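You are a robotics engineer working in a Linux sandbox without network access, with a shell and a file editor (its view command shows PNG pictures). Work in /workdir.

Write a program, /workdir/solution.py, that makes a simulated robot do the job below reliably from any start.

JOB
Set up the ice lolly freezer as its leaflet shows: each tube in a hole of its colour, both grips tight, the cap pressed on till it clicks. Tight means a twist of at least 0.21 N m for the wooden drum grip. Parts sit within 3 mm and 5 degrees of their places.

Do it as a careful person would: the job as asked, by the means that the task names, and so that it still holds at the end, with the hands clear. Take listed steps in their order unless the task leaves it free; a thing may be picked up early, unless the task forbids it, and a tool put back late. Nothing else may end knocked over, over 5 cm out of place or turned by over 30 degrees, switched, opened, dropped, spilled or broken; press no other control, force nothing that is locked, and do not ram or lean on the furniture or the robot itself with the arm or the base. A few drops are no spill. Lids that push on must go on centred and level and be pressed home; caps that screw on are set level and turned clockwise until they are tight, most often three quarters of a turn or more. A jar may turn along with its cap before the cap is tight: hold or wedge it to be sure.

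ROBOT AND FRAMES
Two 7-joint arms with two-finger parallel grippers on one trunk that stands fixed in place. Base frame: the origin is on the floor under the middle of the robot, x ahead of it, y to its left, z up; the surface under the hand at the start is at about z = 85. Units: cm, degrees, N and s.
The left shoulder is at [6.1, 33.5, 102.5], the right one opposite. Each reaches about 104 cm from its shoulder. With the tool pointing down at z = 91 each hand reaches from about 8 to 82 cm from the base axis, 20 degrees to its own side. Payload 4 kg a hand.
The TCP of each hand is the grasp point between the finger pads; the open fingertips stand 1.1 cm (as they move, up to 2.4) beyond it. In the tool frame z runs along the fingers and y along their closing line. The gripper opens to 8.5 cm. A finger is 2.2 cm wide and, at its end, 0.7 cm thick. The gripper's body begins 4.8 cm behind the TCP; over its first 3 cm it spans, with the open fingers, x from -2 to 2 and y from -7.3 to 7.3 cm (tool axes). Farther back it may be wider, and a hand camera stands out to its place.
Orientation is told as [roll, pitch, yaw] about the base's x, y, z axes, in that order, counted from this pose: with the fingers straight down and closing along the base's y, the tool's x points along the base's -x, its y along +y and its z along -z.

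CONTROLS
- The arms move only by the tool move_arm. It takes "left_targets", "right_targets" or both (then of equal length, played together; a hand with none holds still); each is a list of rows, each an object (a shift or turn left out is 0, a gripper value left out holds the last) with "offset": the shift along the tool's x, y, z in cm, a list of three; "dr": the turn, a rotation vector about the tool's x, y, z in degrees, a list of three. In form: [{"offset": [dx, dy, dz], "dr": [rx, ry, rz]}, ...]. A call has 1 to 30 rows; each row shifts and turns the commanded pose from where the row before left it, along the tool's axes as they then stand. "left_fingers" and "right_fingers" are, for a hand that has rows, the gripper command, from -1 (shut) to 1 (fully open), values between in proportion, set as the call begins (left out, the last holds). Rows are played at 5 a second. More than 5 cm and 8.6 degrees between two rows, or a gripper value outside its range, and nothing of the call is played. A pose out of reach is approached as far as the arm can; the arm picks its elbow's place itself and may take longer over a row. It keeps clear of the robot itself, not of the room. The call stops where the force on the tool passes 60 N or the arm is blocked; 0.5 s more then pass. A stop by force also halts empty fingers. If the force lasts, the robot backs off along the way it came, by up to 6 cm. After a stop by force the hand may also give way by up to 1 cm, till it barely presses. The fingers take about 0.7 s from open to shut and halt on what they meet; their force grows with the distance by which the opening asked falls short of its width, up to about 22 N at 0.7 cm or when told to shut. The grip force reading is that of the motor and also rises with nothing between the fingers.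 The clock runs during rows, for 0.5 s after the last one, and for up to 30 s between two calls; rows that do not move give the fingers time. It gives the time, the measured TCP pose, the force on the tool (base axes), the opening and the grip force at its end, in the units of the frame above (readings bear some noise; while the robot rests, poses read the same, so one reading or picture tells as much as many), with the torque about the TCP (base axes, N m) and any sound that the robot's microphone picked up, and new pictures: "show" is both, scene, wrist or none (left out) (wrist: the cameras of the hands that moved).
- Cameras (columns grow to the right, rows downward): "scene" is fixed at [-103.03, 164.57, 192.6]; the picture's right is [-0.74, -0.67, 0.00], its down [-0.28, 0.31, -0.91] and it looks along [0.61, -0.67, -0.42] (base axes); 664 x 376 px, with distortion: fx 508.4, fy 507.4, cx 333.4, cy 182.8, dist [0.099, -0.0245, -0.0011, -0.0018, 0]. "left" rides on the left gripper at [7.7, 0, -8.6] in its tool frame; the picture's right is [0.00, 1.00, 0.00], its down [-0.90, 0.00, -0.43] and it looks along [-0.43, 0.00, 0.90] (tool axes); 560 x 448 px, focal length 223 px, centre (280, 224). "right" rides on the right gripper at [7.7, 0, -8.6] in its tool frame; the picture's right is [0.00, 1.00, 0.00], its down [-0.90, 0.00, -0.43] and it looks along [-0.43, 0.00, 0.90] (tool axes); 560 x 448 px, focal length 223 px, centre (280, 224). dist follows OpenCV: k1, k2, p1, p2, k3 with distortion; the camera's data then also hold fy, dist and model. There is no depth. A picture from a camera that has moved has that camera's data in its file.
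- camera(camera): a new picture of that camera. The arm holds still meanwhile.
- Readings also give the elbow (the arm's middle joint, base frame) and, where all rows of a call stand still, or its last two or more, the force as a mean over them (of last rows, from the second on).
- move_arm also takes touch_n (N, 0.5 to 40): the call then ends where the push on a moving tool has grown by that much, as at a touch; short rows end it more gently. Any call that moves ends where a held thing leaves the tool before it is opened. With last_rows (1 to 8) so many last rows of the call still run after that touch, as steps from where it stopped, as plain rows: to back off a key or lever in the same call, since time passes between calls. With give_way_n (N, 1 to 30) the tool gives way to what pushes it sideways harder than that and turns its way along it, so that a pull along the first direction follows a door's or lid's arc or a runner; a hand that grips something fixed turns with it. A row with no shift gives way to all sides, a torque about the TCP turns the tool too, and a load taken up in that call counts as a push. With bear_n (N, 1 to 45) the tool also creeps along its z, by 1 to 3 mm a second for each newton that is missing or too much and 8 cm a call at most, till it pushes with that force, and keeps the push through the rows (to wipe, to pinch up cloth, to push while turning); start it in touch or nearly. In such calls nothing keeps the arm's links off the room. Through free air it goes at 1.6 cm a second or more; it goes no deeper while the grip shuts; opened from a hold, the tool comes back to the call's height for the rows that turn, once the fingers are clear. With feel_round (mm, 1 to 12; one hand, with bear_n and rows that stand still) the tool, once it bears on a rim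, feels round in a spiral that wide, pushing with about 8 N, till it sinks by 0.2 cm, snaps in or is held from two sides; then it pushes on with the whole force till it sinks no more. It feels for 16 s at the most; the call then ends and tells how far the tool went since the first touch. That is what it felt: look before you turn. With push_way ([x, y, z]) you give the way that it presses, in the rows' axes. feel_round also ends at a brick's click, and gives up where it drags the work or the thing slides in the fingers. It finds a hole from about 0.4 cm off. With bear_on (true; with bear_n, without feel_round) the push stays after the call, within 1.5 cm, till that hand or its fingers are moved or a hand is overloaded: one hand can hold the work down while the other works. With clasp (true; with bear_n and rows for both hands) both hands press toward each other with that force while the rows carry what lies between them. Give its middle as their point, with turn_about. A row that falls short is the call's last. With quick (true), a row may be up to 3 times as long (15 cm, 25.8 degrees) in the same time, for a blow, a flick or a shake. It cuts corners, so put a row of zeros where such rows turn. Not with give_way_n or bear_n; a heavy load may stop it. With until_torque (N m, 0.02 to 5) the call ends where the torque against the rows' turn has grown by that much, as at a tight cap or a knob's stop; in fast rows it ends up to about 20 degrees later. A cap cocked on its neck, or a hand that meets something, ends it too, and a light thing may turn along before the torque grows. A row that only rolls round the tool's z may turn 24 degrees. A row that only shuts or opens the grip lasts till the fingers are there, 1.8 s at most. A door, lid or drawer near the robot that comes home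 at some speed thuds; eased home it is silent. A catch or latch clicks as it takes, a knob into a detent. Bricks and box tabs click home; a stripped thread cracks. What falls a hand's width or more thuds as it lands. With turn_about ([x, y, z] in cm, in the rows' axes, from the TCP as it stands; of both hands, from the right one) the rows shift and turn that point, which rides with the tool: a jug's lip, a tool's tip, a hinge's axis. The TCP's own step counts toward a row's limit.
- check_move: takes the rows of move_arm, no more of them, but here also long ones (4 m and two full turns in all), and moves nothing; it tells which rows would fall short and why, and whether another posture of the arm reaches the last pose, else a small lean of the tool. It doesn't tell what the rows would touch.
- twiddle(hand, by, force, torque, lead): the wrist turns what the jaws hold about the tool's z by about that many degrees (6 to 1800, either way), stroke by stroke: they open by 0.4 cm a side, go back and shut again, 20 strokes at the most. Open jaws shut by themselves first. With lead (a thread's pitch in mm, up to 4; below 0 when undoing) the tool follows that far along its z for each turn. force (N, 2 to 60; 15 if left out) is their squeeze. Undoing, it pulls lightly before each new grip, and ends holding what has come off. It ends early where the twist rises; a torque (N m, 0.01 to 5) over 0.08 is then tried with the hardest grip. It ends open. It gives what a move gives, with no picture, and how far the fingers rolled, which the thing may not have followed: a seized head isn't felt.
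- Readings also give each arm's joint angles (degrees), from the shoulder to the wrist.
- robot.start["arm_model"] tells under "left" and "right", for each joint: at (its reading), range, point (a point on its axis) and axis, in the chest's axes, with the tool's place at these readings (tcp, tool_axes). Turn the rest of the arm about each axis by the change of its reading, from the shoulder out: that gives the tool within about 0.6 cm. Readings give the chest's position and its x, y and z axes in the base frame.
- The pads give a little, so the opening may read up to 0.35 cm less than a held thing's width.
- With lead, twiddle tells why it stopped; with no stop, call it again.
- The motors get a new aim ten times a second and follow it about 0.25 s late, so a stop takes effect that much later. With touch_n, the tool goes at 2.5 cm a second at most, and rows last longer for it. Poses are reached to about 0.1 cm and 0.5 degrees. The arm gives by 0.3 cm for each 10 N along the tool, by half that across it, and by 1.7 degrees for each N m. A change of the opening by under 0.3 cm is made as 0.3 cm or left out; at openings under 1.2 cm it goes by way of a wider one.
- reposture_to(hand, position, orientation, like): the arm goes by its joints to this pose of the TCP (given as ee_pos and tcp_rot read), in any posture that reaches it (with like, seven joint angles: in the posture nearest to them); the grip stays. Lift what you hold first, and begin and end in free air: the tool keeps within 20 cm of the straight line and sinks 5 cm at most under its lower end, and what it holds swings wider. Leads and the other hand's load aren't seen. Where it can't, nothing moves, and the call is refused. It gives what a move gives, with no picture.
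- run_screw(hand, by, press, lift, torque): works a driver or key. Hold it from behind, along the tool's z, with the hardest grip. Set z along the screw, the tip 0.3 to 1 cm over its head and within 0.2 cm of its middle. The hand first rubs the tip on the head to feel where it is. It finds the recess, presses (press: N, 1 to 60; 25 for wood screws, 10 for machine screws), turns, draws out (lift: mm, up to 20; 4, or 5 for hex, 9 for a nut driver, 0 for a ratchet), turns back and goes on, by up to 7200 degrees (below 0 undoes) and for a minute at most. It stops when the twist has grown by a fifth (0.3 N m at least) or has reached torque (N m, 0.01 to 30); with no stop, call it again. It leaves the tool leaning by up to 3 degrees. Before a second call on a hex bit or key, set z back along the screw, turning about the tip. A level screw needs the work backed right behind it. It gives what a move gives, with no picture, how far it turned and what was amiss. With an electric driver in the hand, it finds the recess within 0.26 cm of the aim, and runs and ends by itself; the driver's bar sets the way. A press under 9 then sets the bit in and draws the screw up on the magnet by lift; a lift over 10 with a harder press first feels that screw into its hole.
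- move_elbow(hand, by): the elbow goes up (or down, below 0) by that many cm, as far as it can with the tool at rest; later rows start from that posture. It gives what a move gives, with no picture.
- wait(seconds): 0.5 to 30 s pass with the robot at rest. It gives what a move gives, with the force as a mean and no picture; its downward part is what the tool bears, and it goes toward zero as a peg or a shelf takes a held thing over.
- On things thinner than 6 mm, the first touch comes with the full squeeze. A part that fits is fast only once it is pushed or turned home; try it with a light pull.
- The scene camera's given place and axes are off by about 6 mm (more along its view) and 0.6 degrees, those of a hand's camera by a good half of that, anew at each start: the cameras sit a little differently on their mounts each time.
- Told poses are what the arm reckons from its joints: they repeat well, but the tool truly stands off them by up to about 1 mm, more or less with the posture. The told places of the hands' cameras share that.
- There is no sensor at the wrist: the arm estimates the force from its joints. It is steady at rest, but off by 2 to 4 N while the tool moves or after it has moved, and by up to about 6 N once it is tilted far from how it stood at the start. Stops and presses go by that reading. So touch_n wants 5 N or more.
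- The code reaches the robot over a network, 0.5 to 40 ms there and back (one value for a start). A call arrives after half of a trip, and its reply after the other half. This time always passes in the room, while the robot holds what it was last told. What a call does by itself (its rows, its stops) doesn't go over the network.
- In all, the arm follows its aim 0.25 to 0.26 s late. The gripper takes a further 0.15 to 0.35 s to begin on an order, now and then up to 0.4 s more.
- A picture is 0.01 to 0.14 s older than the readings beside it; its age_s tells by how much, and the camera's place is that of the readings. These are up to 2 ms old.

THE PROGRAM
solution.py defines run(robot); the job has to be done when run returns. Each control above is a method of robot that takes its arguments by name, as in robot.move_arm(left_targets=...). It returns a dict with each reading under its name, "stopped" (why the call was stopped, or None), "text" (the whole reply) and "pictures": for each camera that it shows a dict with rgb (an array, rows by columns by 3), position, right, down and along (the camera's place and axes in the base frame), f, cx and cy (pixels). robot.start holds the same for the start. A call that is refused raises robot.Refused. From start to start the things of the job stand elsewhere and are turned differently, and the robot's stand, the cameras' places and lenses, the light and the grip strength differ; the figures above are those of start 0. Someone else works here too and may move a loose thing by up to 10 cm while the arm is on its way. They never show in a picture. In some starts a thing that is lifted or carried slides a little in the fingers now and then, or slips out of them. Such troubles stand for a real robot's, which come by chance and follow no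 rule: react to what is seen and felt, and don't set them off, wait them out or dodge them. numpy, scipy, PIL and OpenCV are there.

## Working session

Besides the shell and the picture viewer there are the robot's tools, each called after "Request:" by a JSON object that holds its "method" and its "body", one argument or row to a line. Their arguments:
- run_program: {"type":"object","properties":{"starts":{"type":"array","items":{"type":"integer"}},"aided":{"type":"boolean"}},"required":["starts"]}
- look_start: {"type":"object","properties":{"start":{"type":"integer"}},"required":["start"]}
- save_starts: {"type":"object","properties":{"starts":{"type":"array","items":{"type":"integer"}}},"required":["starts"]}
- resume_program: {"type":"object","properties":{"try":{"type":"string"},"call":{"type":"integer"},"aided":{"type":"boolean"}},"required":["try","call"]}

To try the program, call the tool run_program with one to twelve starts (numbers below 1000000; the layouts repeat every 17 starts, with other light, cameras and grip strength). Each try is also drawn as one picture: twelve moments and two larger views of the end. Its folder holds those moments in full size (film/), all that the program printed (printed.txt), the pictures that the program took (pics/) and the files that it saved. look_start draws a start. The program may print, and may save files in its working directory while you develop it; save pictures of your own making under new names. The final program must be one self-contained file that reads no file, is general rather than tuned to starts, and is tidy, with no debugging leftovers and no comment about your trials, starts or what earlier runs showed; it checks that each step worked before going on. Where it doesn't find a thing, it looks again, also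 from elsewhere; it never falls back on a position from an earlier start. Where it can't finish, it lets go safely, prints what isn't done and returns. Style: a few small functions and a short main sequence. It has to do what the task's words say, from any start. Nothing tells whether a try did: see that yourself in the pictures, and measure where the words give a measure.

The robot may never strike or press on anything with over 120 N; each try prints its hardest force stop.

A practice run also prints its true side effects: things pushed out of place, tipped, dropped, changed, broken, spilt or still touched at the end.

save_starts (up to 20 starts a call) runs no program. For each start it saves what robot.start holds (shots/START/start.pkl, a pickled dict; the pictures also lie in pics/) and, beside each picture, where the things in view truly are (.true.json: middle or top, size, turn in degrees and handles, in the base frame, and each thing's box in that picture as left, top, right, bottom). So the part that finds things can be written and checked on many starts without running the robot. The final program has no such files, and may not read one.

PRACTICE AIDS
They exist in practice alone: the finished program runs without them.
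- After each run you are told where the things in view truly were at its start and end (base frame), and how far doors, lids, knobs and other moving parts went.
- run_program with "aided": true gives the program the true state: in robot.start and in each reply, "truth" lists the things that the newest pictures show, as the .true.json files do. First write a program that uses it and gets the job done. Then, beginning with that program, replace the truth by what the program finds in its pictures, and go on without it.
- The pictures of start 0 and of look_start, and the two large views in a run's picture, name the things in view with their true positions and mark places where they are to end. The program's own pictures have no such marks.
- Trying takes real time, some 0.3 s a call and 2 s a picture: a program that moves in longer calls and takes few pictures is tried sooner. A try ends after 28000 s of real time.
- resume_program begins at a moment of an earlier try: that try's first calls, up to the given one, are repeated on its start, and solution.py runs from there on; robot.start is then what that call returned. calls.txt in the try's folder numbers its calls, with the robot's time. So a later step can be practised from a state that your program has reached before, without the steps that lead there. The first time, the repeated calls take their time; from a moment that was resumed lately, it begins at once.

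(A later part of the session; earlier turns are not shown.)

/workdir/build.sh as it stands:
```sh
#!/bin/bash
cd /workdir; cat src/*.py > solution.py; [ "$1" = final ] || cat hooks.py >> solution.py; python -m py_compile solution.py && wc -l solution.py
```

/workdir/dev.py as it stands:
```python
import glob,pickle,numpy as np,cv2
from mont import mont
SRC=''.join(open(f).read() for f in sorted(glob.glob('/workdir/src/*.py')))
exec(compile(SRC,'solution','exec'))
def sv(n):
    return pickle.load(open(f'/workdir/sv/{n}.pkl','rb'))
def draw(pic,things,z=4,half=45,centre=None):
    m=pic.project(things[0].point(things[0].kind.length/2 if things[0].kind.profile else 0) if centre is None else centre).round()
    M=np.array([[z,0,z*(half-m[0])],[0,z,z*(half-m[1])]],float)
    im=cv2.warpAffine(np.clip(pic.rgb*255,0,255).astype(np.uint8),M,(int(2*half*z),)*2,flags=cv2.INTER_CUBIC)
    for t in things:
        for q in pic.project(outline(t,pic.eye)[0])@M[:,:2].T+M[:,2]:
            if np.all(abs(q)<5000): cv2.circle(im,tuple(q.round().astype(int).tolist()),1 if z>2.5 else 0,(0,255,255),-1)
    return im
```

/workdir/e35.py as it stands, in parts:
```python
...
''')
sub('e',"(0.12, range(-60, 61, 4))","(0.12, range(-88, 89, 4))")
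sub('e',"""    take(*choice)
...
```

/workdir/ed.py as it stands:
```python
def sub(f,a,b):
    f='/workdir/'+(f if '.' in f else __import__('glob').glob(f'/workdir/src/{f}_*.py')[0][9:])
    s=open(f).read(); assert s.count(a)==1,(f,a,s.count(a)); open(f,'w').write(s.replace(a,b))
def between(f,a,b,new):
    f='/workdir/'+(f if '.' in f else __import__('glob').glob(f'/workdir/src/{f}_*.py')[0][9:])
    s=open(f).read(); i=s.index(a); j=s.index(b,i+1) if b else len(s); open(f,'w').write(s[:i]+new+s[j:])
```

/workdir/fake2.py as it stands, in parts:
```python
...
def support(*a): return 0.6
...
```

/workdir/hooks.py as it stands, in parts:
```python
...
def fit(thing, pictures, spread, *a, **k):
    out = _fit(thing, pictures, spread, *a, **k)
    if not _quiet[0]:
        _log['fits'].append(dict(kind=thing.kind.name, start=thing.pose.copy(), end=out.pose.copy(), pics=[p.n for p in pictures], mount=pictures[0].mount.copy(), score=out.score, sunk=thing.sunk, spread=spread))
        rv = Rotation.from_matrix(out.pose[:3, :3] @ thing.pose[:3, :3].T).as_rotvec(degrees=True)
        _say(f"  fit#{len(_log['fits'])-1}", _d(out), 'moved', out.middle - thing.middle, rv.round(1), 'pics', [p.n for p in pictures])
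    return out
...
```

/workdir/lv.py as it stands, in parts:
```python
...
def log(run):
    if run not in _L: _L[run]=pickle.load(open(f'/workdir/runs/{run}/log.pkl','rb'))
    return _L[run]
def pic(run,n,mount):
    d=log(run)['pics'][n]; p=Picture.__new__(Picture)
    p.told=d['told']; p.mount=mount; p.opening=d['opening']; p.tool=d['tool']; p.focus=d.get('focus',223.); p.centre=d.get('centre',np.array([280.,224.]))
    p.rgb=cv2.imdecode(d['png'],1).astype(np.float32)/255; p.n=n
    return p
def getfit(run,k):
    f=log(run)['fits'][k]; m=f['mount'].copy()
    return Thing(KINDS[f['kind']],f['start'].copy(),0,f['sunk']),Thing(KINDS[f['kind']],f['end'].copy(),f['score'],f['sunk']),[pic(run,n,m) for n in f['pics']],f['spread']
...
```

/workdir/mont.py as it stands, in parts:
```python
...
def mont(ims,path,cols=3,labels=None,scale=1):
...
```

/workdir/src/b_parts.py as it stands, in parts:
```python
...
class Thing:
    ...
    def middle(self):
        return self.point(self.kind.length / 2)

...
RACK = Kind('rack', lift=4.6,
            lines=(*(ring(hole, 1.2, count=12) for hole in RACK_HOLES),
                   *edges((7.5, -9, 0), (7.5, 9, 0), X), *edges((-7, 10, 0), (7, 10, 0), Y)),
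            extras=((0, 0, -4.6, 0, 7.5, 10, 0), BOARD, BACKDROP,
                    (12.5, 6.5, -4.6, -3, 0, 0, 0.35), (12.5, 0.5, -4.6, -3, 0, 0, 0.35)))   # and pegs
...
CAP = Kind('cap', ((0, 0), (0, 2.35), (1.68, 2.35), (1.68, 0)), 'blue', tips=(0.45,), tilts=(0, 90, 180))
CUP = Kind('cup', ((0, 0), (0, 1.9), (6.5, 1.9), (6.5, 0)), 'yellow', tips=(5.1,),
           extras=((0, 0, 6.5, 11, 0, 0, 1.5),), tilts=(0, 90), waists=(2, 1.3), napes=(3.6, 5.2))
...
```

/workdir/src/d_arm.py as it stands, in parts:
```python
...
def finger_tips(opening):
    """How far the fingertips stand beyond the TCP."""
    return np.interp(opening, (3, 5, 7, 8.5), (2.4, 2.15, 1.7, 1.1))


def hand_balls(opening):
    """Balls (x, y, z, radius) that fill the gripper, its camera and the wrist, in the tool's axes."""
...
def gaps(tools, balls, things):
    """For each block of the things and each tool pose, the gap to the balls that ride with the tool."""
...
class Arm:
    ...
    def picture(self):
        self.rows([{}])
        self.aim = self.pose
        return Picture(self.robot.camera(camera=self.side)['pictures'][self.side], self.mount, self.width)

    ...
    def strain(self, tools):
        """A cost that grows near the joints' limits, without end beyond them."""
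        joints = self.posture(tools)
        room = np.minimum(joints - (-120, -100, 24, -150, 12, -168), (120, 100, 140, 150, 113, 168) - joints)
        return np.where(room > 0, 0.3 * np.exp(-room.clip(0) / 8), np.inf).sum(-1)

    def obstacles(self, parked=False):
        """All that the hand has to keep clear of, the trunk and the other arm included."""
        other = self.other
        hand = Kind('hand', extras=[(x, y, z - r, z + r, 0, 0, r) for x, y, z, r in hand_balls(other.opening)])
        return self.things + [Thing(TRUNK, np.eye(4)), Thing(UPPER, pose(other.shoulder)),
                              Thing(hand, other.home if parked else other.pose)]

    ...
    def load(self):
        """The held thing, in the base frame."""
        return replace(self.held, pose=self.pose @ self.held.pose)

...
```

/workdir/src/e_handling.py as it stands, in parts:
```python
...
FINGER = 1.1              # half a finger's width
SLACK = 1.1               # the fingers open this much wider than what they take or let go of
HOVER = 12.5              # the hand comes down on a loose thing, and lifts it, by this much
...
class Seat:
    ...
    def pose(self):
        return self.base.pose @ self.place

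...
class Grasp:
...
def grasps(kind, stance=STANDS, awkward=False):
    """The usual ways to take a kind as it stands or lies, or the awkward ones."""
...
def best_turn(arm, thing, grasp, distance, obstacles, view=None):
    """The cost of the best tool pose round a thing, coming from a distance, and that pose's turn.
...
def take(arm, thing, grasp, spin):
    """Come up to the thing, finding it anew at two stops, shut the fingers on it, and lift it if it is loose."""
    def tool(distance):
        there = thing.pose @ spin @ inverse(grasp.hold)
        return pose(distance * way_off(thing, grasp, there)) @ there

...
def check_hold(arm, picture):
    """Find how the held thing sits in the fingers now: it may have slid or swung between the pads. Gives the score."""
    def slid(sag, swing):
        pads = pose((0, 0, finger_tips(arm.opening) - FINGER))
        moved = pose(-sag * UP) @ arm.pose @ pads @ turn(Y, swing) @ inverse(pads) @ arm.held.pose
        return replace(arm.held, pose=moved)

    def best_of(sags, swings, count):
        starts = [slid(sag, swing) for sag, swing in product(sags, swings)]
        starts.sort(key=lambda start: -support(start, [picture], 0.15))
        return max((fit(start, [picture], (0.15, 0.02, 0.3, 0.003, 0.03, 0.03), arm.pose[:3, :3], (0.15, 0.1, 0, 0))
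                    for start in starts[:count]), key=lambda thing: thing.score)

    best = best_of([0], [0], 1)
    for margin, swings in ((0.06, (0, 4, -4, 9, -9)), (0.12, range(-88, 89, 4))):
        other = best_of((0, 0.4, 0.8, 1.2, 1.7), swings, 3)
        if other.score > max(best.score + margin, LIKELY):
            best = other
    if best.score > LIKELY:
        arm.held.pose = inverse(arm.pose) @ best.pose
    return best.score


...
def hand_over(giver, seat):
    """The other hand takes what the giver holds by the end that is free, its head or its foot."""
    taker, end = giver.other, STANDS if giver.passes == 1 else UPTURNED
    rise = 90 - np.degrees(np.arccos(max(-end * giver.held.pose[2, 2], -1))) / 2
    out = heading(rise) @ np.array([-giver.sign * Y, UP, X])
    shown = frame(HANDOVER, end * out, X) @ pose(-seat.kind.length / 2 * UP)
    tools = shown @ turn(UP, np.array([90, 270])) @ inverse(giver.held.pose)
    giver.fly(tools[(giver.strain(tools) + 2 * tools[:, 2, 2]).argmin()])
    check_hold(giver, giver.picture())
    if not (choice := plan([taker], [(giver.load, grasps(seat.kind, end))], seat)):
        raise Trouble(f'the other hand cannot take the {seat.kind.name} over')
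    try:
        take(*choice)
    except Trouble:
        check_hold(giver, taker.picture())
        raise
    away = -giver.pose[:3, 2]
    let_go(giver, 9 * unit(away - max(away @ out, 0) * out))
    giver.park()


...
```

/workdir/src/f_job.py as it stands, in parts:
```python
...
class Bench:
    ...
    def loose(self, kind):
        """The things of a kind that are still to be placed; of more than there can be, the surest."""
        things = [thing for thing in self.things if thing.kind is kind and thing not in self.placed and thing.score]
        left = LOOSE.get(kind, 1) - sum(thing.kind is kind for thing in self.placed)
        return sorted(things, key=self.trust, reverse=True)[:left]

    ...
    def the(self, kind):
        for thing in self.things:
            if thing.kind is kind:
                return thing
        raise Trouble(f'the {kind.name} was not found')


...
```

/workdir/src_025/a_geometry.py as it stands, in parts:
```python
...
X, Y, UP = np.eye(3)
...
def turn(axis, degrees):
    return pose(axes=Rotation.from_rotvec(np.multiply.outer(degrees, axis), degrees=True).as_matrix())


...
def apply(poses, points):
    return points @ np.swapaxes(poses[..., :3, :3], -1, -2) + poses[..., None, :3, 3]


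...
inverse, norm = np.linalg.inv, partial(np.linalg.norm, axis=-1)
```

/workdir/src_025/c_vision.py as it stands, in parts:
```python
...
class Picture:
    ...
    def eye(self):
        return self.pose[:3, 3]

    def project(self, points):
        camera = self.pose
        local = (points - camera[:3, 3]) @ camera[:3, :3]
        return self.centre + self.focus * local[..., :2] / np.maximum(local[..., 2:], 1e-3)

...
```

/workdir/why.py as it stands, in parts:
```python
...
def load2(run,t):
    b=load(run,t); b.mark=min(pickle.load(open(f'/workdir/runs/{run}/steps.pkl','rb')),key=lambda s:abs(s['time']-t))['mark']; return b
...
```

```bash
cd /workdir; export OMP_NUM_THREADS=1; python why.py 2>&1 | grep -A5 "== 108\|== 109\|== 116" | cut -c1-200
cat > b3.py <<'E'
from lv import *
np.set_printoptions(precision=2,suppress=True,linewidth=200)
run='025_start90'; s,e,P,_=getfit(run,66); tool=P[0].tool
_,_,T,_=getfit(run,68)
pads=pose((0,0,finger_tips(4.6)-FINGER)); held=inverse(tool)@s.pose
R=[]
for sw in range(-180,180,10):
    t=Thing(CAP,tool@pads@turn(Y,sw)@inverse(pads)@held)
    t.pose[:3,3]+=s.middle-t.middle
    f=fit(t,P+T,(0.5,0.5,0.5,0.003,0.1,0.03),tool[:3,:3]); h=inverse(tool)@f.pose
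    R.append((min(support(f,[p]) for p in P+T),sw,np.degrees(np.arctan2(h[0,2],-h[2,2])).round(),apply(inverse(tool),f.middle[None])[0],[round(support(f,[p]),2) for p in P+T],f))
print('start middle',apply(inverse(tool),s.middle[None])[0],'pads',pads[:3,3])
R.sort(key=lambda r:-r[0])
for r in R[:8]: print(*r[1:5])
mont([draw(p,[R[0][-1]],z=2,half=80) for p in P+T],'/workdir/v/a.png',cols=3)
E
python b3.py
```

```text
== 108 orange tube rack [ 33.04 -19.73  90.4 ]
   [35.82  5.48 99.63] [-0.92  0.38  0.03] 0.43 near: []
      r h10.2 lean90 tilt30 gap -0.23 plate out -0.05 red tube
      r h10.2 lean90 tilt30 gap -0.23 plate out -0.05 red tube
      l h10.2 lean90 tilt30 gap -0.23 plate out -0.05 red tube
      plan [False, False]
== 109 cup rack [28.01 -9.92 90.4 ]
   [53.51 -3.29 87.02] [ 0.    1.   -0.04] 0.66 near: []
      r h1.3 lean90 tilt16 gap 0.05 rack1 out 2.56 rack1
      r h1.3 lean90 tilt16 gap 0.05 rack1 out 2.56 rack1
      l h1.3 lean90 tilt16 gap 0.05 rack1 out 2.56 rack1
      plan [False, False]
--
== 116 orange tube rack [ 38.06 -10.04  90.4 ]
   [51.93  2.02 87.23] [1.   0.01 0.02] 0.29 near: []
      r h5.6 lean75 tilt20 gap -0.86 drum out 0.41 drum
      r h5.6 lean75 tilt20 gap -0.86 drum out 0.41 drum
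      r h5.6 lean75 tilt20 gap -0.86 drum out 0.41 drum
      plan [False, False]
== 116 cup rack [ 38.05 -10.03  90.4 ]
   [63.66  4.71 86.99] [ 0.06  1.   -0.03] 0.65 near: []
      r h1.4 lean135 tilt43 gap 0.02 rack2 out 2.27 table
      r h1.4 lean135 tilt43 gap 0.02 rack2 out 2.27 table
      r h2.1 lean135 tilt43 gap -0.02 rack2 out 2.27 table
      plan [False, False]
start middle [ 0.14 -0.    2.16] pads [0.  0.  1.1]
90 90.0 [ 0.73 -0.04  2.36] [np.float64(0.65), np.float64(0.52), np.float64(0.57)]
-120 -89.0 [ 0.73 -0.04  2.35] [np.float64(0.59), np.float64(0.52), np.float64(0.58)]
-90 -90.0 [ 0.73 -0.04  2.36] [np.float64(0.64), np.float64(0.52), np.float64(0.57)]
60 91.0 [ 0.73 -0.04  2.35] [np.float64(0.58), np.float64(0.52), np.float64(0.58)]
-110 -89.0 [ 0.73 -0.04  2.35] [np.float64(0.59), np.float64(0.52), np.float64(0.58)]
70 91.0 [ 0.73 -0.04  2.35] [np.float64(0.59), np.float64(0.52), np.float64(0.58)]
50 94.0 [ 0.7  -0.06  2.3 ] [np.float64(0.44), np.float64(0.54), np.float64(0.56)]
-130 -86.0 [ 0.69 -0.06  2.3 ] [np.float64(0.42), np.float64(0.53), np.float64(0.57)]
```

```bash
cd /workdir; export OMP_NUM_THREADS=1; cat > e36.py <<'E'
from ed import *
sub('e',"(0.12, range(-88, 89, 4))","(0.12, range(-60, 61, 4))")
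sub('e',"""    try:
        take(*choice)
    except Trouble:
        check_hold(giver, taker.picture())
        raise
    away""","""    take(*choice)
    away""")
E
python e36.py; cat > b4.py <<'E'
from why import *
b=load2('025_start109',6459); th=b.loose(CUP)[0]; arm=b.right
ob=[o for o in arm.obstacles() if o is not th]; names=[t.kind.name+str(i) for t in ob for i,_ in enumerate(t.kind.blocks)]
print(b.the(RACK).pose, th.pose)
for g in grasps(CUP,LIES,True):
    tools=th.pose@turn(UP,np.array([0,180]))@inverse(g.hold)
    if tools[0,2,2]<-0.99:
        gp=gaps(tools[0],hand_balls(g.width+SLACK),ob); print(round(g.cost,2),g.passes,tools[0,:3,3],round(gp.min(),2),names[gp.argmin()],arm.strain(tools),best_turn(arm,th,g,HOVER,ob)[0])
E
python b4.py
```

```text
[[ 1.   -0.    0.   28.01]
 [ 0.    1.    0.   -9.92]
 [ 0.    0.    1.   90.4 ]
 [ 0.    0.    0.    1.  ]] [[ 0.01 -1.    0.   53.5 ]
 [-0.04  0.    1.   -6.54]
 [-1.   -0.01 -0.04 87.15]
 [ 0.    0.    0.    1.  ]]
0.0 1 [53.5  -4.51 87.87] -0.21 rack2 [ 0. inf] inf
1.0 1 [53.49 -4.48 88.77] -0.2 rack2 [ 0. inf] inf
0.25 1 [53.5  -5.21 87.9 ] -0.2 rack2 [ 0. inf] inf
1.25 1 [53.49 -5.18 88.8 ] -0.19 rack2 [ 0. inf] inf
0.5 2 [53.5  -2.91 87.81] -0.22 rack1 [ 0. inf] inf
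1.5 2 [53.49 -2.88 88.71] -0.2 rack2 [ 0. inf] inf
0.75 2 [53.51 -1.32 87.75] -0.28 rack1 [ 0. inf] inf
1.75 2 [53.5  -1.28 88.65] -0.21 rack2 [ 0. inf] inf
```

```bash
cd /workdir; python - <<'E'
import json,glob
for n in (0,3,7,14):
    names={}
    for f in glob.glob(f'shots/{n}/pics/*.true.json'):
        d=json.load(open(f))
        for t in (d if isinstance(d,list) else d.get('things',d.get('truth',[]))):
            if 'tube' not in t['name'] or 'rack' in t['name']: names[t['name']]=(t.get('centre') or t.get('top'),t.get('size'))
    print(n,names)
E
cat > b5.py <<'E'
from lv import *
ims=[]
for run in ('025_start109','025_start116','025_start112','025_start90'):
    L=log(run)['pics']
    c=[i for i,p in enumerate(L[:60]) if p['tool'][0,3]>38 and p['tool'][2,3]>113 and abs(p['tool'][2,2])>0.85]
    for y in (-10,34):
        i=min(c,key=lambda i:abs(L[i]['tool'][1,3]-y)); p=pic(run,i,np.eye(4)); im=(p.rgb*255).clip(0,255).astype(np.uint8).copy()
        rx={'109':28,'116':38,'112':28,'t90':None}[run[-3:]]
        if rx:
            for dx,col in ((32,(255,0,0)),(36,(0,255,0))):
                q=p.project(np.array([[rx+dx,yy,85.] for yy in (y-30,y+30)])).astype(int); cv2.line(im,tuple(q[0]),tuple(q[1]),col,1)
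            ims.append(im[:300])
mont(ims,'/workdir/v/a.png',cols=2)
E
python b5.py
```

```text
0 {'ice lolly drum': ([34.9, 18.0, 92.9], [29.2, 21.4, 14.2]), 'salt basket': ([24.7, 55.9, 89.6], [5.0, 5.0, 7.7]), 'yellow stick cup': ([49.2, -18.9, 91.3], [3.8, 3.8, 11.0])}
3 {'ice lolly drum': ([41.0, 22.1, 92.9], [29.2, 21.4, 14.2]), 'salt basket': ([33.4, 66.2, 87.3], [5.0, 5.0, 7.7]), 'yellow stick cup': ([56.2, -14.2, 91.3], [3.8, 3.8, 11.0])}
7 {'ice lolly drum': ([34.9, 18.0, 92.9], [29.2, 21.4, 14.2]), 'salt basket': ([24.8, 56.2, 89.6], [5.0, 5.0, 7.7]), 'yellow stick cup': ([50.8, -12.3, 91.3], [3.8, 3.8, 11.0])}
14 {'ice lolly drum': ([46.7, 14.8, 92.9], [29.2, 21.4, 14.2]), 'salt basket': ([34.9, 52.7, 89.6], [5.0, 5.0, 7.7]), 'yellow stick cup': ([51.0, -17.0, 91.3], [3.8, 3.8, 11.0])}
```

View /workdir/v/a.png

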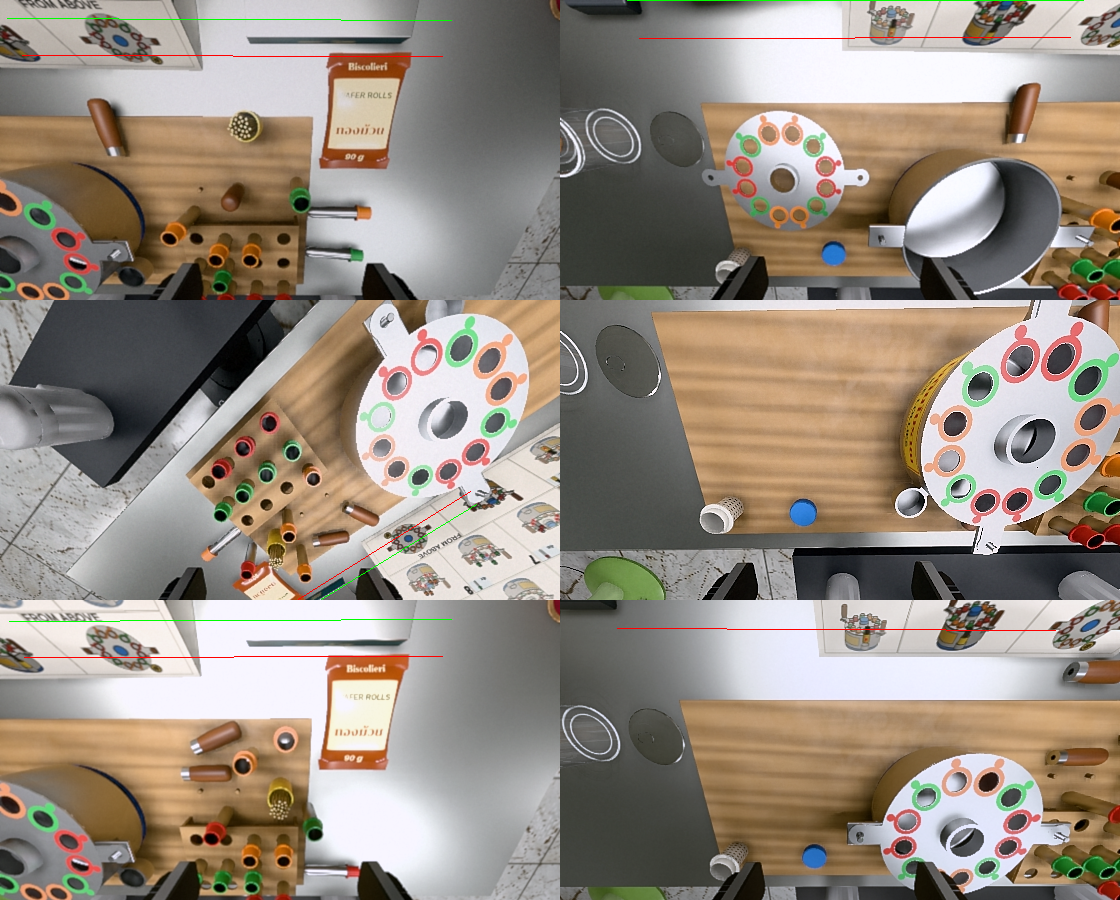

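```bash
cd /workdir; ./build.sh; rm -rf src_026; cp -r src src_026
```

```text
1535 solution.py
```

Request:
{"method": "run_program", "body": {
  "starts": [120,121,122,123,124,125,126,127,128,129,130,131]
}}

```text
start 120: the program ran to its end; ended at 1627 s after 843 calls; force stops 0; side effects: none; picture: runs/026_start120/film.png
truly, at the start (base frame, cm): ice lolly drum middle [38.3, 20.5, 92.9], turned 14.0 degrees; tube plate middle [40.3, 50.5, 86.9], turned -89.0 degrees; red lolly tube middle [23.4, 1.8, 91.3], turned -89.0 degrees; green lolly tube middle [28.4, 1.9, 91.3], turned -89.0 degrees; orange lolly tube middle [33.4, 2.0, 91.3], turned -89.0 degrees; orange lolly tube middle [33.5, -3.0, 91.3], turned -89.0 degrees; green lolly tube middle [28.5, -3.1, 91.3], turned -89.0 degrees; red lolly tube middle [49.5, -10.4, 91.3], turned 75.0 degrees; red lolly tube middle [23.6, -8.2, 91.3], turned -89.0 degrees; green lolly tube middle [28.6, -8.1, 91.3], turned -89.0 degrees; orange lolly tube middle [26.9, -23.1, 86.3], turned -10.0 degrees; orange lolly tube middle [33.6, -13.0, 91.3], turned -89.0 degrees; green lolly tube middle [49.6, -15.7, 91.3], turned 168.0 degrees; red lolly tube middle [23.6, -13.2, 91.3], turned -89.0 degrees; yellow stick cup middle [41.6, -12.4, 91.3], turned -89.0 degrees; wooden drum grip middle [40.9, 1.6, 89.7], turned 91.0 degrees
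truly, at the end (base frame, cm): ice lolly drum middle [38.3, 20.5, 92.9], turned 14.0 degrees; tube plate middle [38.2, 21.0, 99.4], turned -166.0 degrees; red lolly tube middle [31.9, 17.5, 95.6], turned 112.0 degrees; green lolly tube middle [42.0, 27.2, 95.6], turned 23.0 degrees; orange lolly tube middle [38.0, 13.8, 95.6], turned -41.0 degrees; orange lolly tube middle [41.6, 14.6, 95.6], turned -69.0 degrees; green lolly tube middle [44.4, 17.5, 95.6], turned 135.0 degrees; red lolly tube middle [30.7, 21.2, 95.6], turned 49.0 degrees; red lolly tube middle [44.6, 24.5, 95.6], turned -167.0 degrees; green lolly tube middle [34.3, 14.8, 95.6], turned 116.0 degrees; orange lolly tube middle [38.3, 28.3, 95.6], turned 46.0 degrees; red lolly tube middle [45.3, 20.9, 95.6], turned -150.0 degrees; salt basket middle [38.2, 21.1, 98.4], turned 15.0 degrees; yellow stick cup middle [48.9, 14.7, 95.7], turned -155.0 degrees; wooden drum grip middle [50.8, 24.2, 102.5], turned 89.0 degrees; wooden drum grip middle [25.6, 17.8, 102.5], turned -99.0 degrees
                                                                                                                                                                                                                                                                                                                                                                                                                                                                                                                                                                                                                                                                                                                                                                                                                                                                                                                                                                                                                                                                                                                                                                                                                                                                                                                                                                               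                                                                                                                                                                                                                                                                                                                                                                                                                                                                                                                                                                                                                                                                                                                                                                                                                                                                                                                                                                                                                                                                                                                                                                                                         
END 1626.9

start 121: the program ran to its end; ended at 1766 s after 927 calls; force stops 0; side effects: none; picture: runs/026_start121/film.png
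truly, at the start (base frame, cm): ice lolly drum middle [34.9, 13.0, 92.9], turned -90.0 degrees; tube plate middle [41.8, 47.0, 86.9], turned 96.0 degrees; red lolly tube middle [23.0, -7.5, 91.3], turned -90.0 degrees; green lolly tube middle [28.0, -7.5, 91.3], turned -90.0 degrees; orange lolly tube middle [38.7, -7.7, 91.3], turned 58.0 degrees; orange lolly tube middle [37.0, -16.6, 91.3], turned 127.0 degrees; green lolly tube middle [16.8, -30.6, 86.1], turned -57.0 degrees; red lolly tube middle [23.0, -12.5, 91.3], turned -90.0 degrees; red lolly tube middle [23.0, -17.5, 91.3], turned -90.0 degrees; green lolly tube middle [28.0, -17.5, 91.3], turned -90.0 degrees; orange lolly tube middle [50.9, -18.7, 91.3], turned -90.0 degrees; orange lolly tube middle [37.2, -23.4, 91.3], turned -110.0 degrees; green lolly tube middle [28.9, -32.3, 86.3], turned 157.0 degrees; red lolly tube middle [23.0, -22.5, 91.3], turned -90.0 degrees; salt basket middle [23.7, 45.0, 89.6], turned -90.0 degrees; yellow stick cup middle [43.9, -24.2, 91.3], turned -9.0 degrees
truly, at the end (base frame, cm): ice lolly drum middle [34.9, 13.0, 92.9], turned -90.0 degrees; tube plate middle [35.5, 13.1, 99.4], turned -90.0 degrees; red lolly tube middle [37.4, 20.1, 95.6], turned 8.0 degrees; green lolly tube middle [40.6, 7.9, 95.6], turned -88.0 degrees; orange lolly tube middle [42.6, 11.1, 95.6], turned 15.0 degrees; orange lolly tube middle [42.7, 15.0, 95.6], turned 173.0 degrees; green lolly tube middle [30.5, 7.9, 95.6], turned -150.0 degrees; red lolly tube middle [37.4, 6.0, 95.6], turned 88.0 degrees; red lolly tube middle [33.5, 6.1, 95.6], turned -90.0 degrees; green lolly tube middle [40.7, 18.3, 95.6], turned -88.0 degrees; orange lolly tube middle [28.4, 11.3, 95.6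], turned -132.0 degrees; orange lolly tube middle [28.6, 15.1, 95.6], turned 144.0 degrees; green lolly tube middle [30.3, 18.2, 95.6], turned 135.0 degrees; red lolly tube middle [33.6, 20.2, 95.6], turned 3.0 degrees; salt basket middle [35.5, 13.1, 98.4], turned 28.0 degrees; yellow stick cup middle [26.7, 4.2, 95.7], turned -109.0 degrees
                                                                                                                                                                                                                                                                                                                                                                                                                                                                                                                                                                                                                                                                                                                                                                                                                                                                                                                                                                                                                                                                                                                                                                                                                                                                                                                                                                                                                                                                                                                                                                                                                                                                                                                                                                                                                                                                                                                                                                                                                                                                                                                                      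                                                                                                                                                                                                                                                                                                                                                                                                                                                  
END 1766.1

start 122: the program ran to its end; ended at 1334 s after 720 calls; force stops 0; side effects: none; picture: runs/026_start122/film.png
truly, at the start (base frame, cm): ice lolly drum middle [41.0, 22.1, 92.9], turned -90.0 degrees; tube plate middle [49.6, 57.0, 86.9], turned -1.0 degrees; red lolly tube middle [29.0, 1.7, 91.3], turned -90.0 degrees; green lolly tube middle [34.0, 1.7, 91.3], turned -90.0 degrees; orange lolly tube middle [39.0, 1.7, 91.3], turned -90.0 degrees; orange lolly tube middle [39.0, -3.3, 91.3], turned -90.0 degrees; green lolly tube middle [34.0, -3.3, 91.3], turned -90.0 degrees; red lolly tube middle [29.0, -3.3, 91.3], turned -90.0 degrees; red lolly tube middle [29.0, -8.3, 91.3], turned -90.0 degrees; green lolly tube middle [34.0, -8.3, 91.3], turned -90.0 degrees; orange lolly tube middle [53.0, -8.3, 91.3], turned 16.0 degrees; orange lolly tube middle [50.8, -13.9, 91.3], turned -82.0 degrees; green lolly tube middle [34.0, -13.3, 91.3], turned -90.0 degrees; red lolly tube middle [29.0, -13.3, 91.3], turned -90.0 degrees; salt basket middle [33.3, 66.2, 87.3], turned -25.0 degrees; yellow stick cup middle [56.2, -14.2, 91.3], turned -80.0 degrees
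truly, at the end (base frame, cm): ice lolly drum middle [41.0, 22.1, 92.9], turned -90.0 degrees; tube plate middle [41.6, 22.0, 99.4], turned 90.0 degrees; red lolly tube middle [43.4, 15.0, 95.6], turned 137.0 degrees; green lolly tube middle [36.5, 16.8, 95.6], turned 79.0 degrees; orange lolly tube middle [48.6, 20.1, 95.6], turned -148.0 degrees; orange lolly tube middle [48.6, 23.8, 95.6], turned 3.0 degrees; green lolly tube middle [36.6, 27.2, 95.6], turned 62.0 degrees; red lolly tube middle [43.5, 28.9, 95.6], turned -39.0 degrees; red lolly tube middle [39.8, 29.0, 95.6], turned -35.0 degrees; green lolly tube middle [46.7, 16.8, 95.6], turned -176.0 degrees; orange lolly tube middle [34.7, 23.9, 95.6], turned 121.0 degrees; orange lolly tube middle [34.6, 20.1, 95.6], turned 67.0 degrees; green lolly tube middle [46.9, 27.1, 95.6], turned 58.0 degrees; red lolly tube middle [39.8, 14.9, 95.6], turned -100.0 degrees; salt basket middle [41.6, 22.0, 98.4], turned -83.0 degrees; yellow stick cup middle [32.8, 13.2, 95.7], turned -173.0 degrees
                                                                                                                                                                                                                                                                                                                                                                                                                                                                                                                                                                                                                                                                                                                                                                                                                                                                                                                                                                                                                                                                                                                                                                                                                                                                                                                                                                                 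                                                                                                                                                                                                                                                                                                                                                                                                                                                                                                                                                                                                                                                                                                                                                                                                                                                                                                                                                                                                                                                                                                                                                                                                       
END 1333.8

start 123: the program ran to its end; ended at 1364 s after 729 calls; force stops 0; side effects: none; picture: runs/026_start123/film.png
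truly, at the start (base frame, cm): ice lolly drum middle [34.9, 18.0, 92.9], turned -90.0 degrees; tube plate middle [40.5, 46.0, 86.9], turned -90.0 degrees; red lolly tube middle [38.4, -20.1, 91.3], turned -170.0 degrees; green lolly tube middle [28.0, -2.5, 91.3], turned -90.0 degrees; orange lolly tube middle [33.0, -2.5, 91.3], turned -90.0 degrees; orange lolly tube middle [33.0, -7.5, 91.3], turned -90.0 degrees; green lolly tube middle [39.3, -7.6, 91.3], turned 80.0 degrees; red lolly tube middle [23.0, -7.5, 91.3], turned -90.0 degrees; red lolly tube middle [23.0, -12.5, 91.3], turned -90.0 degrees; green lolly tube middle [28.0, -12.5, 91.3], turned -90.0 degrees; orange lolly tube middle [33.0, -12.5, 91.3], turned -90.0 degrees; orange lolly tube middle [48.6, -18.1, 91.3], turned 12.0 degrees; green lolly tube middle [30.7, -26.7, 86.3], turned -137.0 degrees; red lolly tube middle [23.0, -17.5, 91.3], turned -90.0 degrees; salt basket middle [23.7, 50.0, 89.6], turned -90.0 degrees; yellow stick cup middle [38.9, -13.9, 91.3], turned -41.0 degrees
truly, at the end (base frame, cm): ice lolly drum middle [34.9, 18.0, 92.9], turned -90.0 degrees; tube plate middle [35.5, 18.0, 99.4], turned 90.0 degrees; red lolly tube middle [33.8, 11.1, 95.6], turned -91.0 degrees; green lolly tube middle [40.4, 12.8, 95.6], turned -87.0 degrees; orange lolly tube middle [42.5, 16.0, 95.6], turned -134.0 degrees; orange lolly tube middle [42.4, 20.0, 95.6], turned 105.0 degrees; green lolly tube middle [30.4, 23.3, 95.6], turned -131.0 degrees; red lolly tube middle [37.3, 11.1, 95.6], turned 85.0 degrees; red lolly tube middle [33.5, 25.1, 95.6], turned -83.0 degrees; green lolly tube middle [40.8, 23.2, 95.6], turned 70.0 degrees; orange lolly tube middle [28.5, 20.1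, 95.6], turned 145.0 degrees; orange lolly tube middle [28.5, 16.1, 95.6], turned 150.0 degrees; green lolly tube middle [30.5, 12.9, 95.6], turned 165.0 degrees; red lolly tube middle [37.3, 25.0, 95.6], turned -98.0 degrees; salt basket middle [35.6, 17.9, 98.4], turned 20.0 degrees; yellow stick cup middle [26.6, 9.2, 95.7], turned -179.0 degrees
                                                                                                                                                                                                                                                                                                                                                                                                                                                                                                                                                                                                                                                                                                                                                                                                                                                                                                                                                                                                                                                                                                                                                                                                                                                                                                                                                                                                                                                                                                                                                                                                                                                                                                                                                                                                                                                                                                                                                                                                                                                                                                                               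                                                                                                                                                                                                                                                                                                                                                                                                                                                         
END 1363.8

start 124: the program ran to its end; ended at 1534 s after 800 calls; force stops 0; side effects: none; picture: runs/026_start124/film.png
truly, at the start (base frame, cm): ice lolly drum middle [34.9, 18.0, 92.9], turned -90.0 degrees; tube plate middle [40.5, 46.0, 86.9], turned -90.0 degrees; red lolly tube middle [37.9, -2.8, 91.3], turned -22.0 degrees; green lolly tube middle [28.0, -2.5, 91.3], turned -90.0 degrees; orange lolly tube middle [48.1, -16.4, 91.3], turned 86.0 degrees; orange lolly tube middle [33.0, -7.5, 91.3], turned -90.0 degrees; green lolly tube middle [28.0, -7.5, 91.3], turned -90.0 degrees; red lolly tube middle [23.0, -7.5, 91.3], turned -90.0 degrees; red lolly tube middle [23.0, -12.5, 91.3], turned -90.0 degrees; green lolly tube middle [28.0, -12.5, 91.3], turned -90.0 degrees; orange lolly tube middle [33.0, -12.5, 91.3], turned -90.0 degrees; orange lolly tube middle [35.9, -21.4, 91.3], turned 68.0 degrees; green lolly tube middle [24.3, -23.2, 90.5], turned 54.0 degrees; red lolly tube middle [30.1, -21.2, 91.3], turned 35.0 degrees; salt basket middle [23.7, 50.0, 89.6], turned -90.0 degrees; yellow stick cup middle [41.8, -20.0, 91.3], turned 25.0 degrees
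truly, at the end (base frame, cm): ice lolly drum middle [34.9, 18.0, 92.9], turned -90.0 degrees; tube plate middle [35.5, 18.0, 99.4], turned 90.0 degrees; red lolly tube middle [37.3, 11.0, 95.6], turned 174.0 degrees; green lolly tube middle [40.6, 12.8, 95.6], turned -170.0 degrees; orange lolly tube middle [28.5, 16.1, 95.6], turned -139.0 degrees; orange lolly tube middle [42.6, 16.1, 95.6], turned -132.0 degrees; green lolly tube middle [30.4, 23.2, 95.6], turned 66.0 degrees; red lolly tube middle [33.6, 25.0, 95.6], turned -76.0 degrees; red lolly tube middle [37.5, 25.1, 95.6], turned -43.0 degrees; green lolly tube middle [30.5, 12.9, 95.6], turned 80.0 degrees; orange lolly tube middle [42.6, 19.8, 95.6], turned -1.0 degrees; orange lolly tube middle [28.5, 20.0, 95.6], turned 151.0 degrees; green lolly tube middle [40.7, 23.2, 95.6], turned -149.0 degrees; red lolly tube middle [33.6, 11.0, 95.6], turned 41.0 degrees; salt basket middle [35.5, 18.2, 98.4], turned -160.0 degrees; yellow stick cup middle [26.7, 9.2, 95.7], turned -77.0 degrees
                                                                                                                                                                                                                                                                                                                                                                                                                                                                                                                                                                                                                                                                                                                                                                                                                                                                                                                                                                                                                                                                                                                                                                                                                                                                                                                                                                               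                                                                                                                                                                                                                                                                                                                                                                                                                                                                                                                                                                                                                                                                                                                                                                                                                                                                                                                                                                                                                                                                                                                                                                                                         
END 1533.8

start 125: the program ran to its end; ended at 1322 s after 705 calls; force stops 0; side effects: none; picture: runs/026_start125/film.png
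truly, at the start (base frame, cm): ice lolly drum middle [39.9, 8.0, 92.9], turned -90.0 degrees; tube plate middle [45.5, 36.0, 86.9], turned -90.0 degrees; red lolly tube middle [42.7, -33.2, 90.5], turned 0.0 degrees; green lolly tube middle [33.0, -12.5, 91.3], turned -90.0 degrees; orange lolly tube middle [38.0, -12.5, 91.3], turned -90.0 degrees; orange lolly tube middle [38.0, -17.5, 91.3], turned -90.0 degrees; green lolly tube middle [33.0, -17.5, 91.3], turned -90.0 degrees; red lolly tube middle [28.0, -17.5, 91.3], turned -90.0 degrees; red lolly tube middle [28.0, -22.5, 91.3], turned -90.0 degrees; green lolly tube middle [33.0, -22.5, 91.3], turned -90.0 degrees; orange lolly tube middle [38.0, -22.5, 91.3], turned -90.0 degrees; orange lolly tube middle [37.9, -31.1, 91.3], turned -22.0 degrees; green lolly tube middle [33.0, -27.5, 91.3], turned -90.0 degrees; red lolly tube middle [28.2, -33.2, 90.5], turned -105.0 degrees; salt basket middle [28.7, 40.0, 89.6], turned -90.0 degrees; yellow stick cup middle [49.2, -28.7, 91.3], turned -13.0 degrees
truly, at the end (base frame, cm): ice lolly drum middle [39.9, 8.0, 92.9], turned -90.0 degrees; tube plate middle [40.5, 8.1, 99.4], turned -90.0 degrees; red lolly tube middle [42.5, 1.1, 95.6], turned 100.0 degrees; green lolly tube middle [45.8, 13.2, 95.6], turned 25.0 degrees; orange lolly tube middle [47.4, 6.1, 95.6], turned -134.0 degrees; orange lolly tube middle [47.5, 9.9, 95.6], turned -69.0 degrees; green lolly tube middle [35.4, 13.2, 95.6], turned 57.0 degrees; red lolly tube middle [38.6, 15.2, 95.6], turned -46.0 degrees; red lolly tube middle [38.5, 1.1, 95.6], turned 81.0 degrees; green lolly tube middle [35.5, 2.9, 95.6], turned -101.0 degrees; orange lolly tube middle [33.6, 10.1,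 95.6], turned 178.0 degrees; orange lolly tube middle [33.5, 6.1, 95.6], turned 151.0 degrees; green lolly tube middle [45.5, 2.9, 95.6], turned -2.0 degrees; red lolly tube middle [42.3, 15.0, 95.6], turned 128.0 degrees; salt basket middle [40.5, 8.0, 98.4], turned 42.0 degrees; yellow stick cup middle [31.7, -0.8, 95.7], turned -107.0 degrees
                                                                                                                                                                                                                                                                                                                                                                                                                                                                                                                                                                                                                                                                                                                                                                                                                                                                                                                                                                                                                                                                                                                                                                                                                                                                                                                                                                                                                                                                                                                                                                                                                                                                                                                                                                                                                                                                                                                                                                                                                                                                                                                                   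                                                                                                                                                                                                                                                                                                                                                                                                                                                     
END 1322.0

start 126: the program ran to its end; ended at 1706 s after 874 calls; force stops 0; side effects: none; picture: runs/026_start126/film.png
truly, at the start (base frame, cm): ice lolly drum middle [34.9, 18.0, 92.9], turned -90.0 degrees; tube plate middle [40.5, 46.0, 86.9], turned -90.0 degrees; red lolly tube middle [23.0, -2.5, 91.3], turned -90.0 degrees; green lolly tube middle [28.0, -2.5, 91.3], turned -90.0 degrees; orange lolly tube middle [36.6, -1.5, 91.3], turned -168.0 degrees; orange lolly tube middle [33.0, -7.5, 91.3], turned -90.0 degrees; green lolly tube middle [28.0, -7.5, 91.3], turned -90.0 degrees; red lolly tube middle [23.0, -7.5, 91.3], turned -90.0 degrees; red lolly tube middle [23.0, -12.5, 91.3], turned -90.0 degrees; green lolly tube middle [41.8, -19.6, 91.3], turned 61.0 degrees; orange lolly tube middle [33.0, -12.5, 91.3], turned -90.0 degrees; orange lolly tube middle [36.3, -27.5, 86.3], turned -3.0 degrees; green lolly tube middle [27.5, -27.5, 86.3], turned 177.0 degrees; red lolly tube middle [23.0, -17.5, 91.3], turned -90.0 degrees; salt basket middle [24.8, 56.2, 89.6], turned 91.0 degrees; yellow stick cup middle [50.8, -12.3, 91.3], turned 172.0 degrees
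truly, at the end (base frame, cm): ice lolly drum middle [34.9, 18.0, 92.9], turned -90.0 degrees; tube plate middle [35.6, 17.9, 99.4], turned 90.0 degrees; red lolly tube middle [33.8, 25.0, 95.6], turned -40.0 degrees; green lolly tube middle [40.5, 12.7, 95.6], turned -151.0 degrees; orange lolly tube middle [28.7, 19.9, 95.6], turned -30.0 degrees; orange lolly tube middle [42.5, 15.9, 95.6], turned -150.0 degrees; green lolly tube middle [40.6, 23.0, 95.6], turned -88.0 degrees; red lolly tube middle [33.7, 10.8, 95.6], turned 85.0 degrees; red lolly tube middle [37.3, 10.9, 95.6], turned 74.0 degrees; green lolly tube middle [30.6, 23.1, 95.6], turned 131.0 degrees; orange lolly tube middle [42.7, 19.6, 95.6], turned 0.0 degrees; orange lolly tube middle [28.5, 15.9, 95.6], turned -165.0 degrees; green lolly tube middle [30.6, 12.8, 95.6], turned 124.0 degrees; red lolly tube middle [37.5, 24.8, 95.6], turned -15.0 degrees; salt basket middle [35.7, 17.9, 98.4], turned -160.0 degrees; yellow stick cup middle [26.7, 9.2, 95.7], turned 76.0 degrees
                                                                                                                                                                                                                                                                                                                                                                                                                                                                                                                                                                                                                                                                                                                                                                                                                                                                                                                                                                                                                                                                                                                                                                                                                                                                                                                                                                                 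                                                                                                                                                                                                                                                                                                                                                                                                                                                                                                                                                                                                                                                                                                                                                                                                                                                                                                                                                                                                                                                                                                                                                                                                       
END 1706.3

start 127: the program ran to its end; ended at 1348 s after 720 calls; force stops 0; side effects: none; picture: runs/026_start127/film.png
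truly, at the start (base frame, cm): ice lolly drum middle [39.9, 8.0, 92.9], turned -90.0 degrees; tube plate middle [45.5, 36.0, 86.9], turned -90.0 degrees; red lolly tube middle [28.0, -12.5, 91.3], turned -90.0 degrees; green lolly tube middle [51.3, -26.2, 91.3], turned 59.0 degrees; orange lolly tube middle [38.0, -12.5, 91.3], turned -90.0 degrees; orange lolly tube middle [38.0, -17.5, 91.3], turned -90.0 degrees; green lolly tube middle [33.0, -17.5, 91.3], turned -90.0 degrees; red lolly tube middle [28.0, -17.5, 91.3], turned -90.0 degrees; red lolly tube middle [28.0, -22.5, 91.3], turned -90.0 degrees; green lolly tube middle [43.5, -18.4, 91.3], turned -123.0 degrees; orange lolly tube middle [33.3, -37.2, 86.3], turned 18.0 degrees; orange lolly tube middle [39.5, -33.2, 90.5], turned 178.0 degrees; green lolly tube middle [33.0, -27.5, 91.3], turned -90.0 degrees; red lolly tube middle [28.0, -27.5, 91.3], turned -90.0 degrees; salt basket middle [27.0, 47.6, 89.6], turned -178.0 degrees; yellow stick cup middle [44.8, -24.0, 91.3], turned 0.0 degrees
truly, at the end (base frame, cm): ice lolly drum middle [39.9, 8.1, 92.9], turned -90.0 degrees; tube plate middle [40.5, 8.1, 99.4], turned 89.0 degrees; red lolly tube middle [42.4, 1.2, 95.6], turned 76.0 degrees; green lolly tube middle [35.5, 13.3, 95.6], turned -71.0 degrees; orange lolly tube middle [47.5, 6.1, 95.6], turned -121.0 degrees; orange lolly tube middle [47.7, 9.8, 95.6], turned -92.0 degrees; green lolly tube middle [45.5, 2.9, 95.6], turned -79.0 degrees; red lolly tube middle [42.5, 15.0, 95.6], turned -45.0 degrees; red lolly tube middle [38.8, 15.2, 95.6], turned 8.0 degrees; green lolly tube middle [45.6, 13.2, 95.6], turned 103.0 degrees; orange lolly tube middle [33.4, 6.4, 95.6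], turned -16.0 degrees; orange lolly tube middle [33.5, 10.0, 95.6], turned 99.0 degrees; green lolly tube middle [35.4, 3.0, 95.6], turned 124.0 degrees; red lolly tube middle [38.5, 1.1, 95.6], turned -69.0 degrees; salt basket middle [40.6, 8.1, 98.4], turned -56.0 degrees; yellow stick cup middle [31.6, -0.7, 95.7], turned -121.0 degrees
                                                                                                                                                                                                                                                                                                                                                                                                                                                                                                                                                                                                                                                                                                                                                                                                                                                                                                                                                                                                                                                                                                                                                                                                                                                                                                                                                                                                                                                                                                                                                                                                                                                                                                                                                                                                                                                                                                                                                                                                                                                                                                                                       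                                                                                                                                                                                                                                                                                                                                                                                                                                                 
END 1348.5

start 128: the program ran to its end; ended at 1674 s after 877 calls; force stops 0; side effects: none; picture: runs/026_start128/film.png
truly, at the start (base frame, cm): ice lolly drum middle [34.9, 28.0, 92.9], turned -90.0 degrees; tube plate middle [40.5, 56.0, 86.9], turned -90.0 degrees; red lolly tube middle [23.0, 7.5, 91.3], turned -90.0 degrees; green lolly tube middle [37.6, -1.9, 91.3], turned -90.0 degrees; orange lolly tube middle [33.0, 7.5, 91.3], turned -90.0 degrees; orange lolly tube middle [33.0, 2.5, 91.3], turned -90.0 degrees; green lolly tube middle [28.0, 2.5, 91.3], turned -90.0 degrees; red lolly tube middle [46.0, -11.0, 91.3], turned -167.0 degrees; red lolly tube middle [47.4, -4.2, 91.3], turned -20.0 degrees; green lolly tube middle [28.0, -2.5, 91.3], turned -90.0 degrees; orange lolly tube middle [38.9, 2.8, 91.3], turned 159.0 degrees; orange lolly tube middle [38.7, -17.5, 86.3], turned -16.0 degrees; green lolly tube middle [28.0, -7.5, 91.3], turned -90.0 degrees; red lolly tube middle [27.5, -13.2, 90.5], turned -61.0 degrees; salt basket middle [20.7, 66.8, 89.6], turned -95.0 degrees; yellow stick cup middle [41.0, -7.0, 91.3], turned -90.0 degrees
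truly, at the end (base frame, cm): ice lolly drum middle [34.9, 28.0, 92.9], turned -90.0 degrees; tube plate middle [35.5, 28.0, 99.4], turned -90.0 degrees; red lolly tube middle [37.4, 21.1, 95.6], turned 173.0 degrees; green lolly tube middle [40.4, 22.8, 95.6], turned -150.0 degrees; orange lolly tube middle [28.5, 30.0, 95.6], turned 89.0 degrees; orange lolly tube middle [42.5, 29.8, 95.6], turned -86.0 degrees; green lolly tube middle [30.5, 22.9, 95.6], turned -56.0 degrees; red lolly tube middle [33.7, 21.1, 95.6], turned -150.0 degrees; red lolly tube middle [33.7, 35.1, 95.6], turned 60.0 degrees; green lolly tube middle [30.4, 33.3, 95.6], turned -2.0 degrees; orange lolly tube middle [42.4, 26.1, 95.6], turned -154.0 degrees; orange lolly tube middle [28.4, 26.2, 95.6], turned -4.0 degrees; green lolly tube middle [40.7, 33.1, 95.6], turned 4.0 degrees; salt basket middle [35.5, 28.2, 98.4], turned 168.0 degrees; yellow stick cup middle [26.6, 19.2, 95.7], turned 117.0 degrees; wooden drum grip middle [35.5, 41.0, 102.5], turned -139.0 degrees
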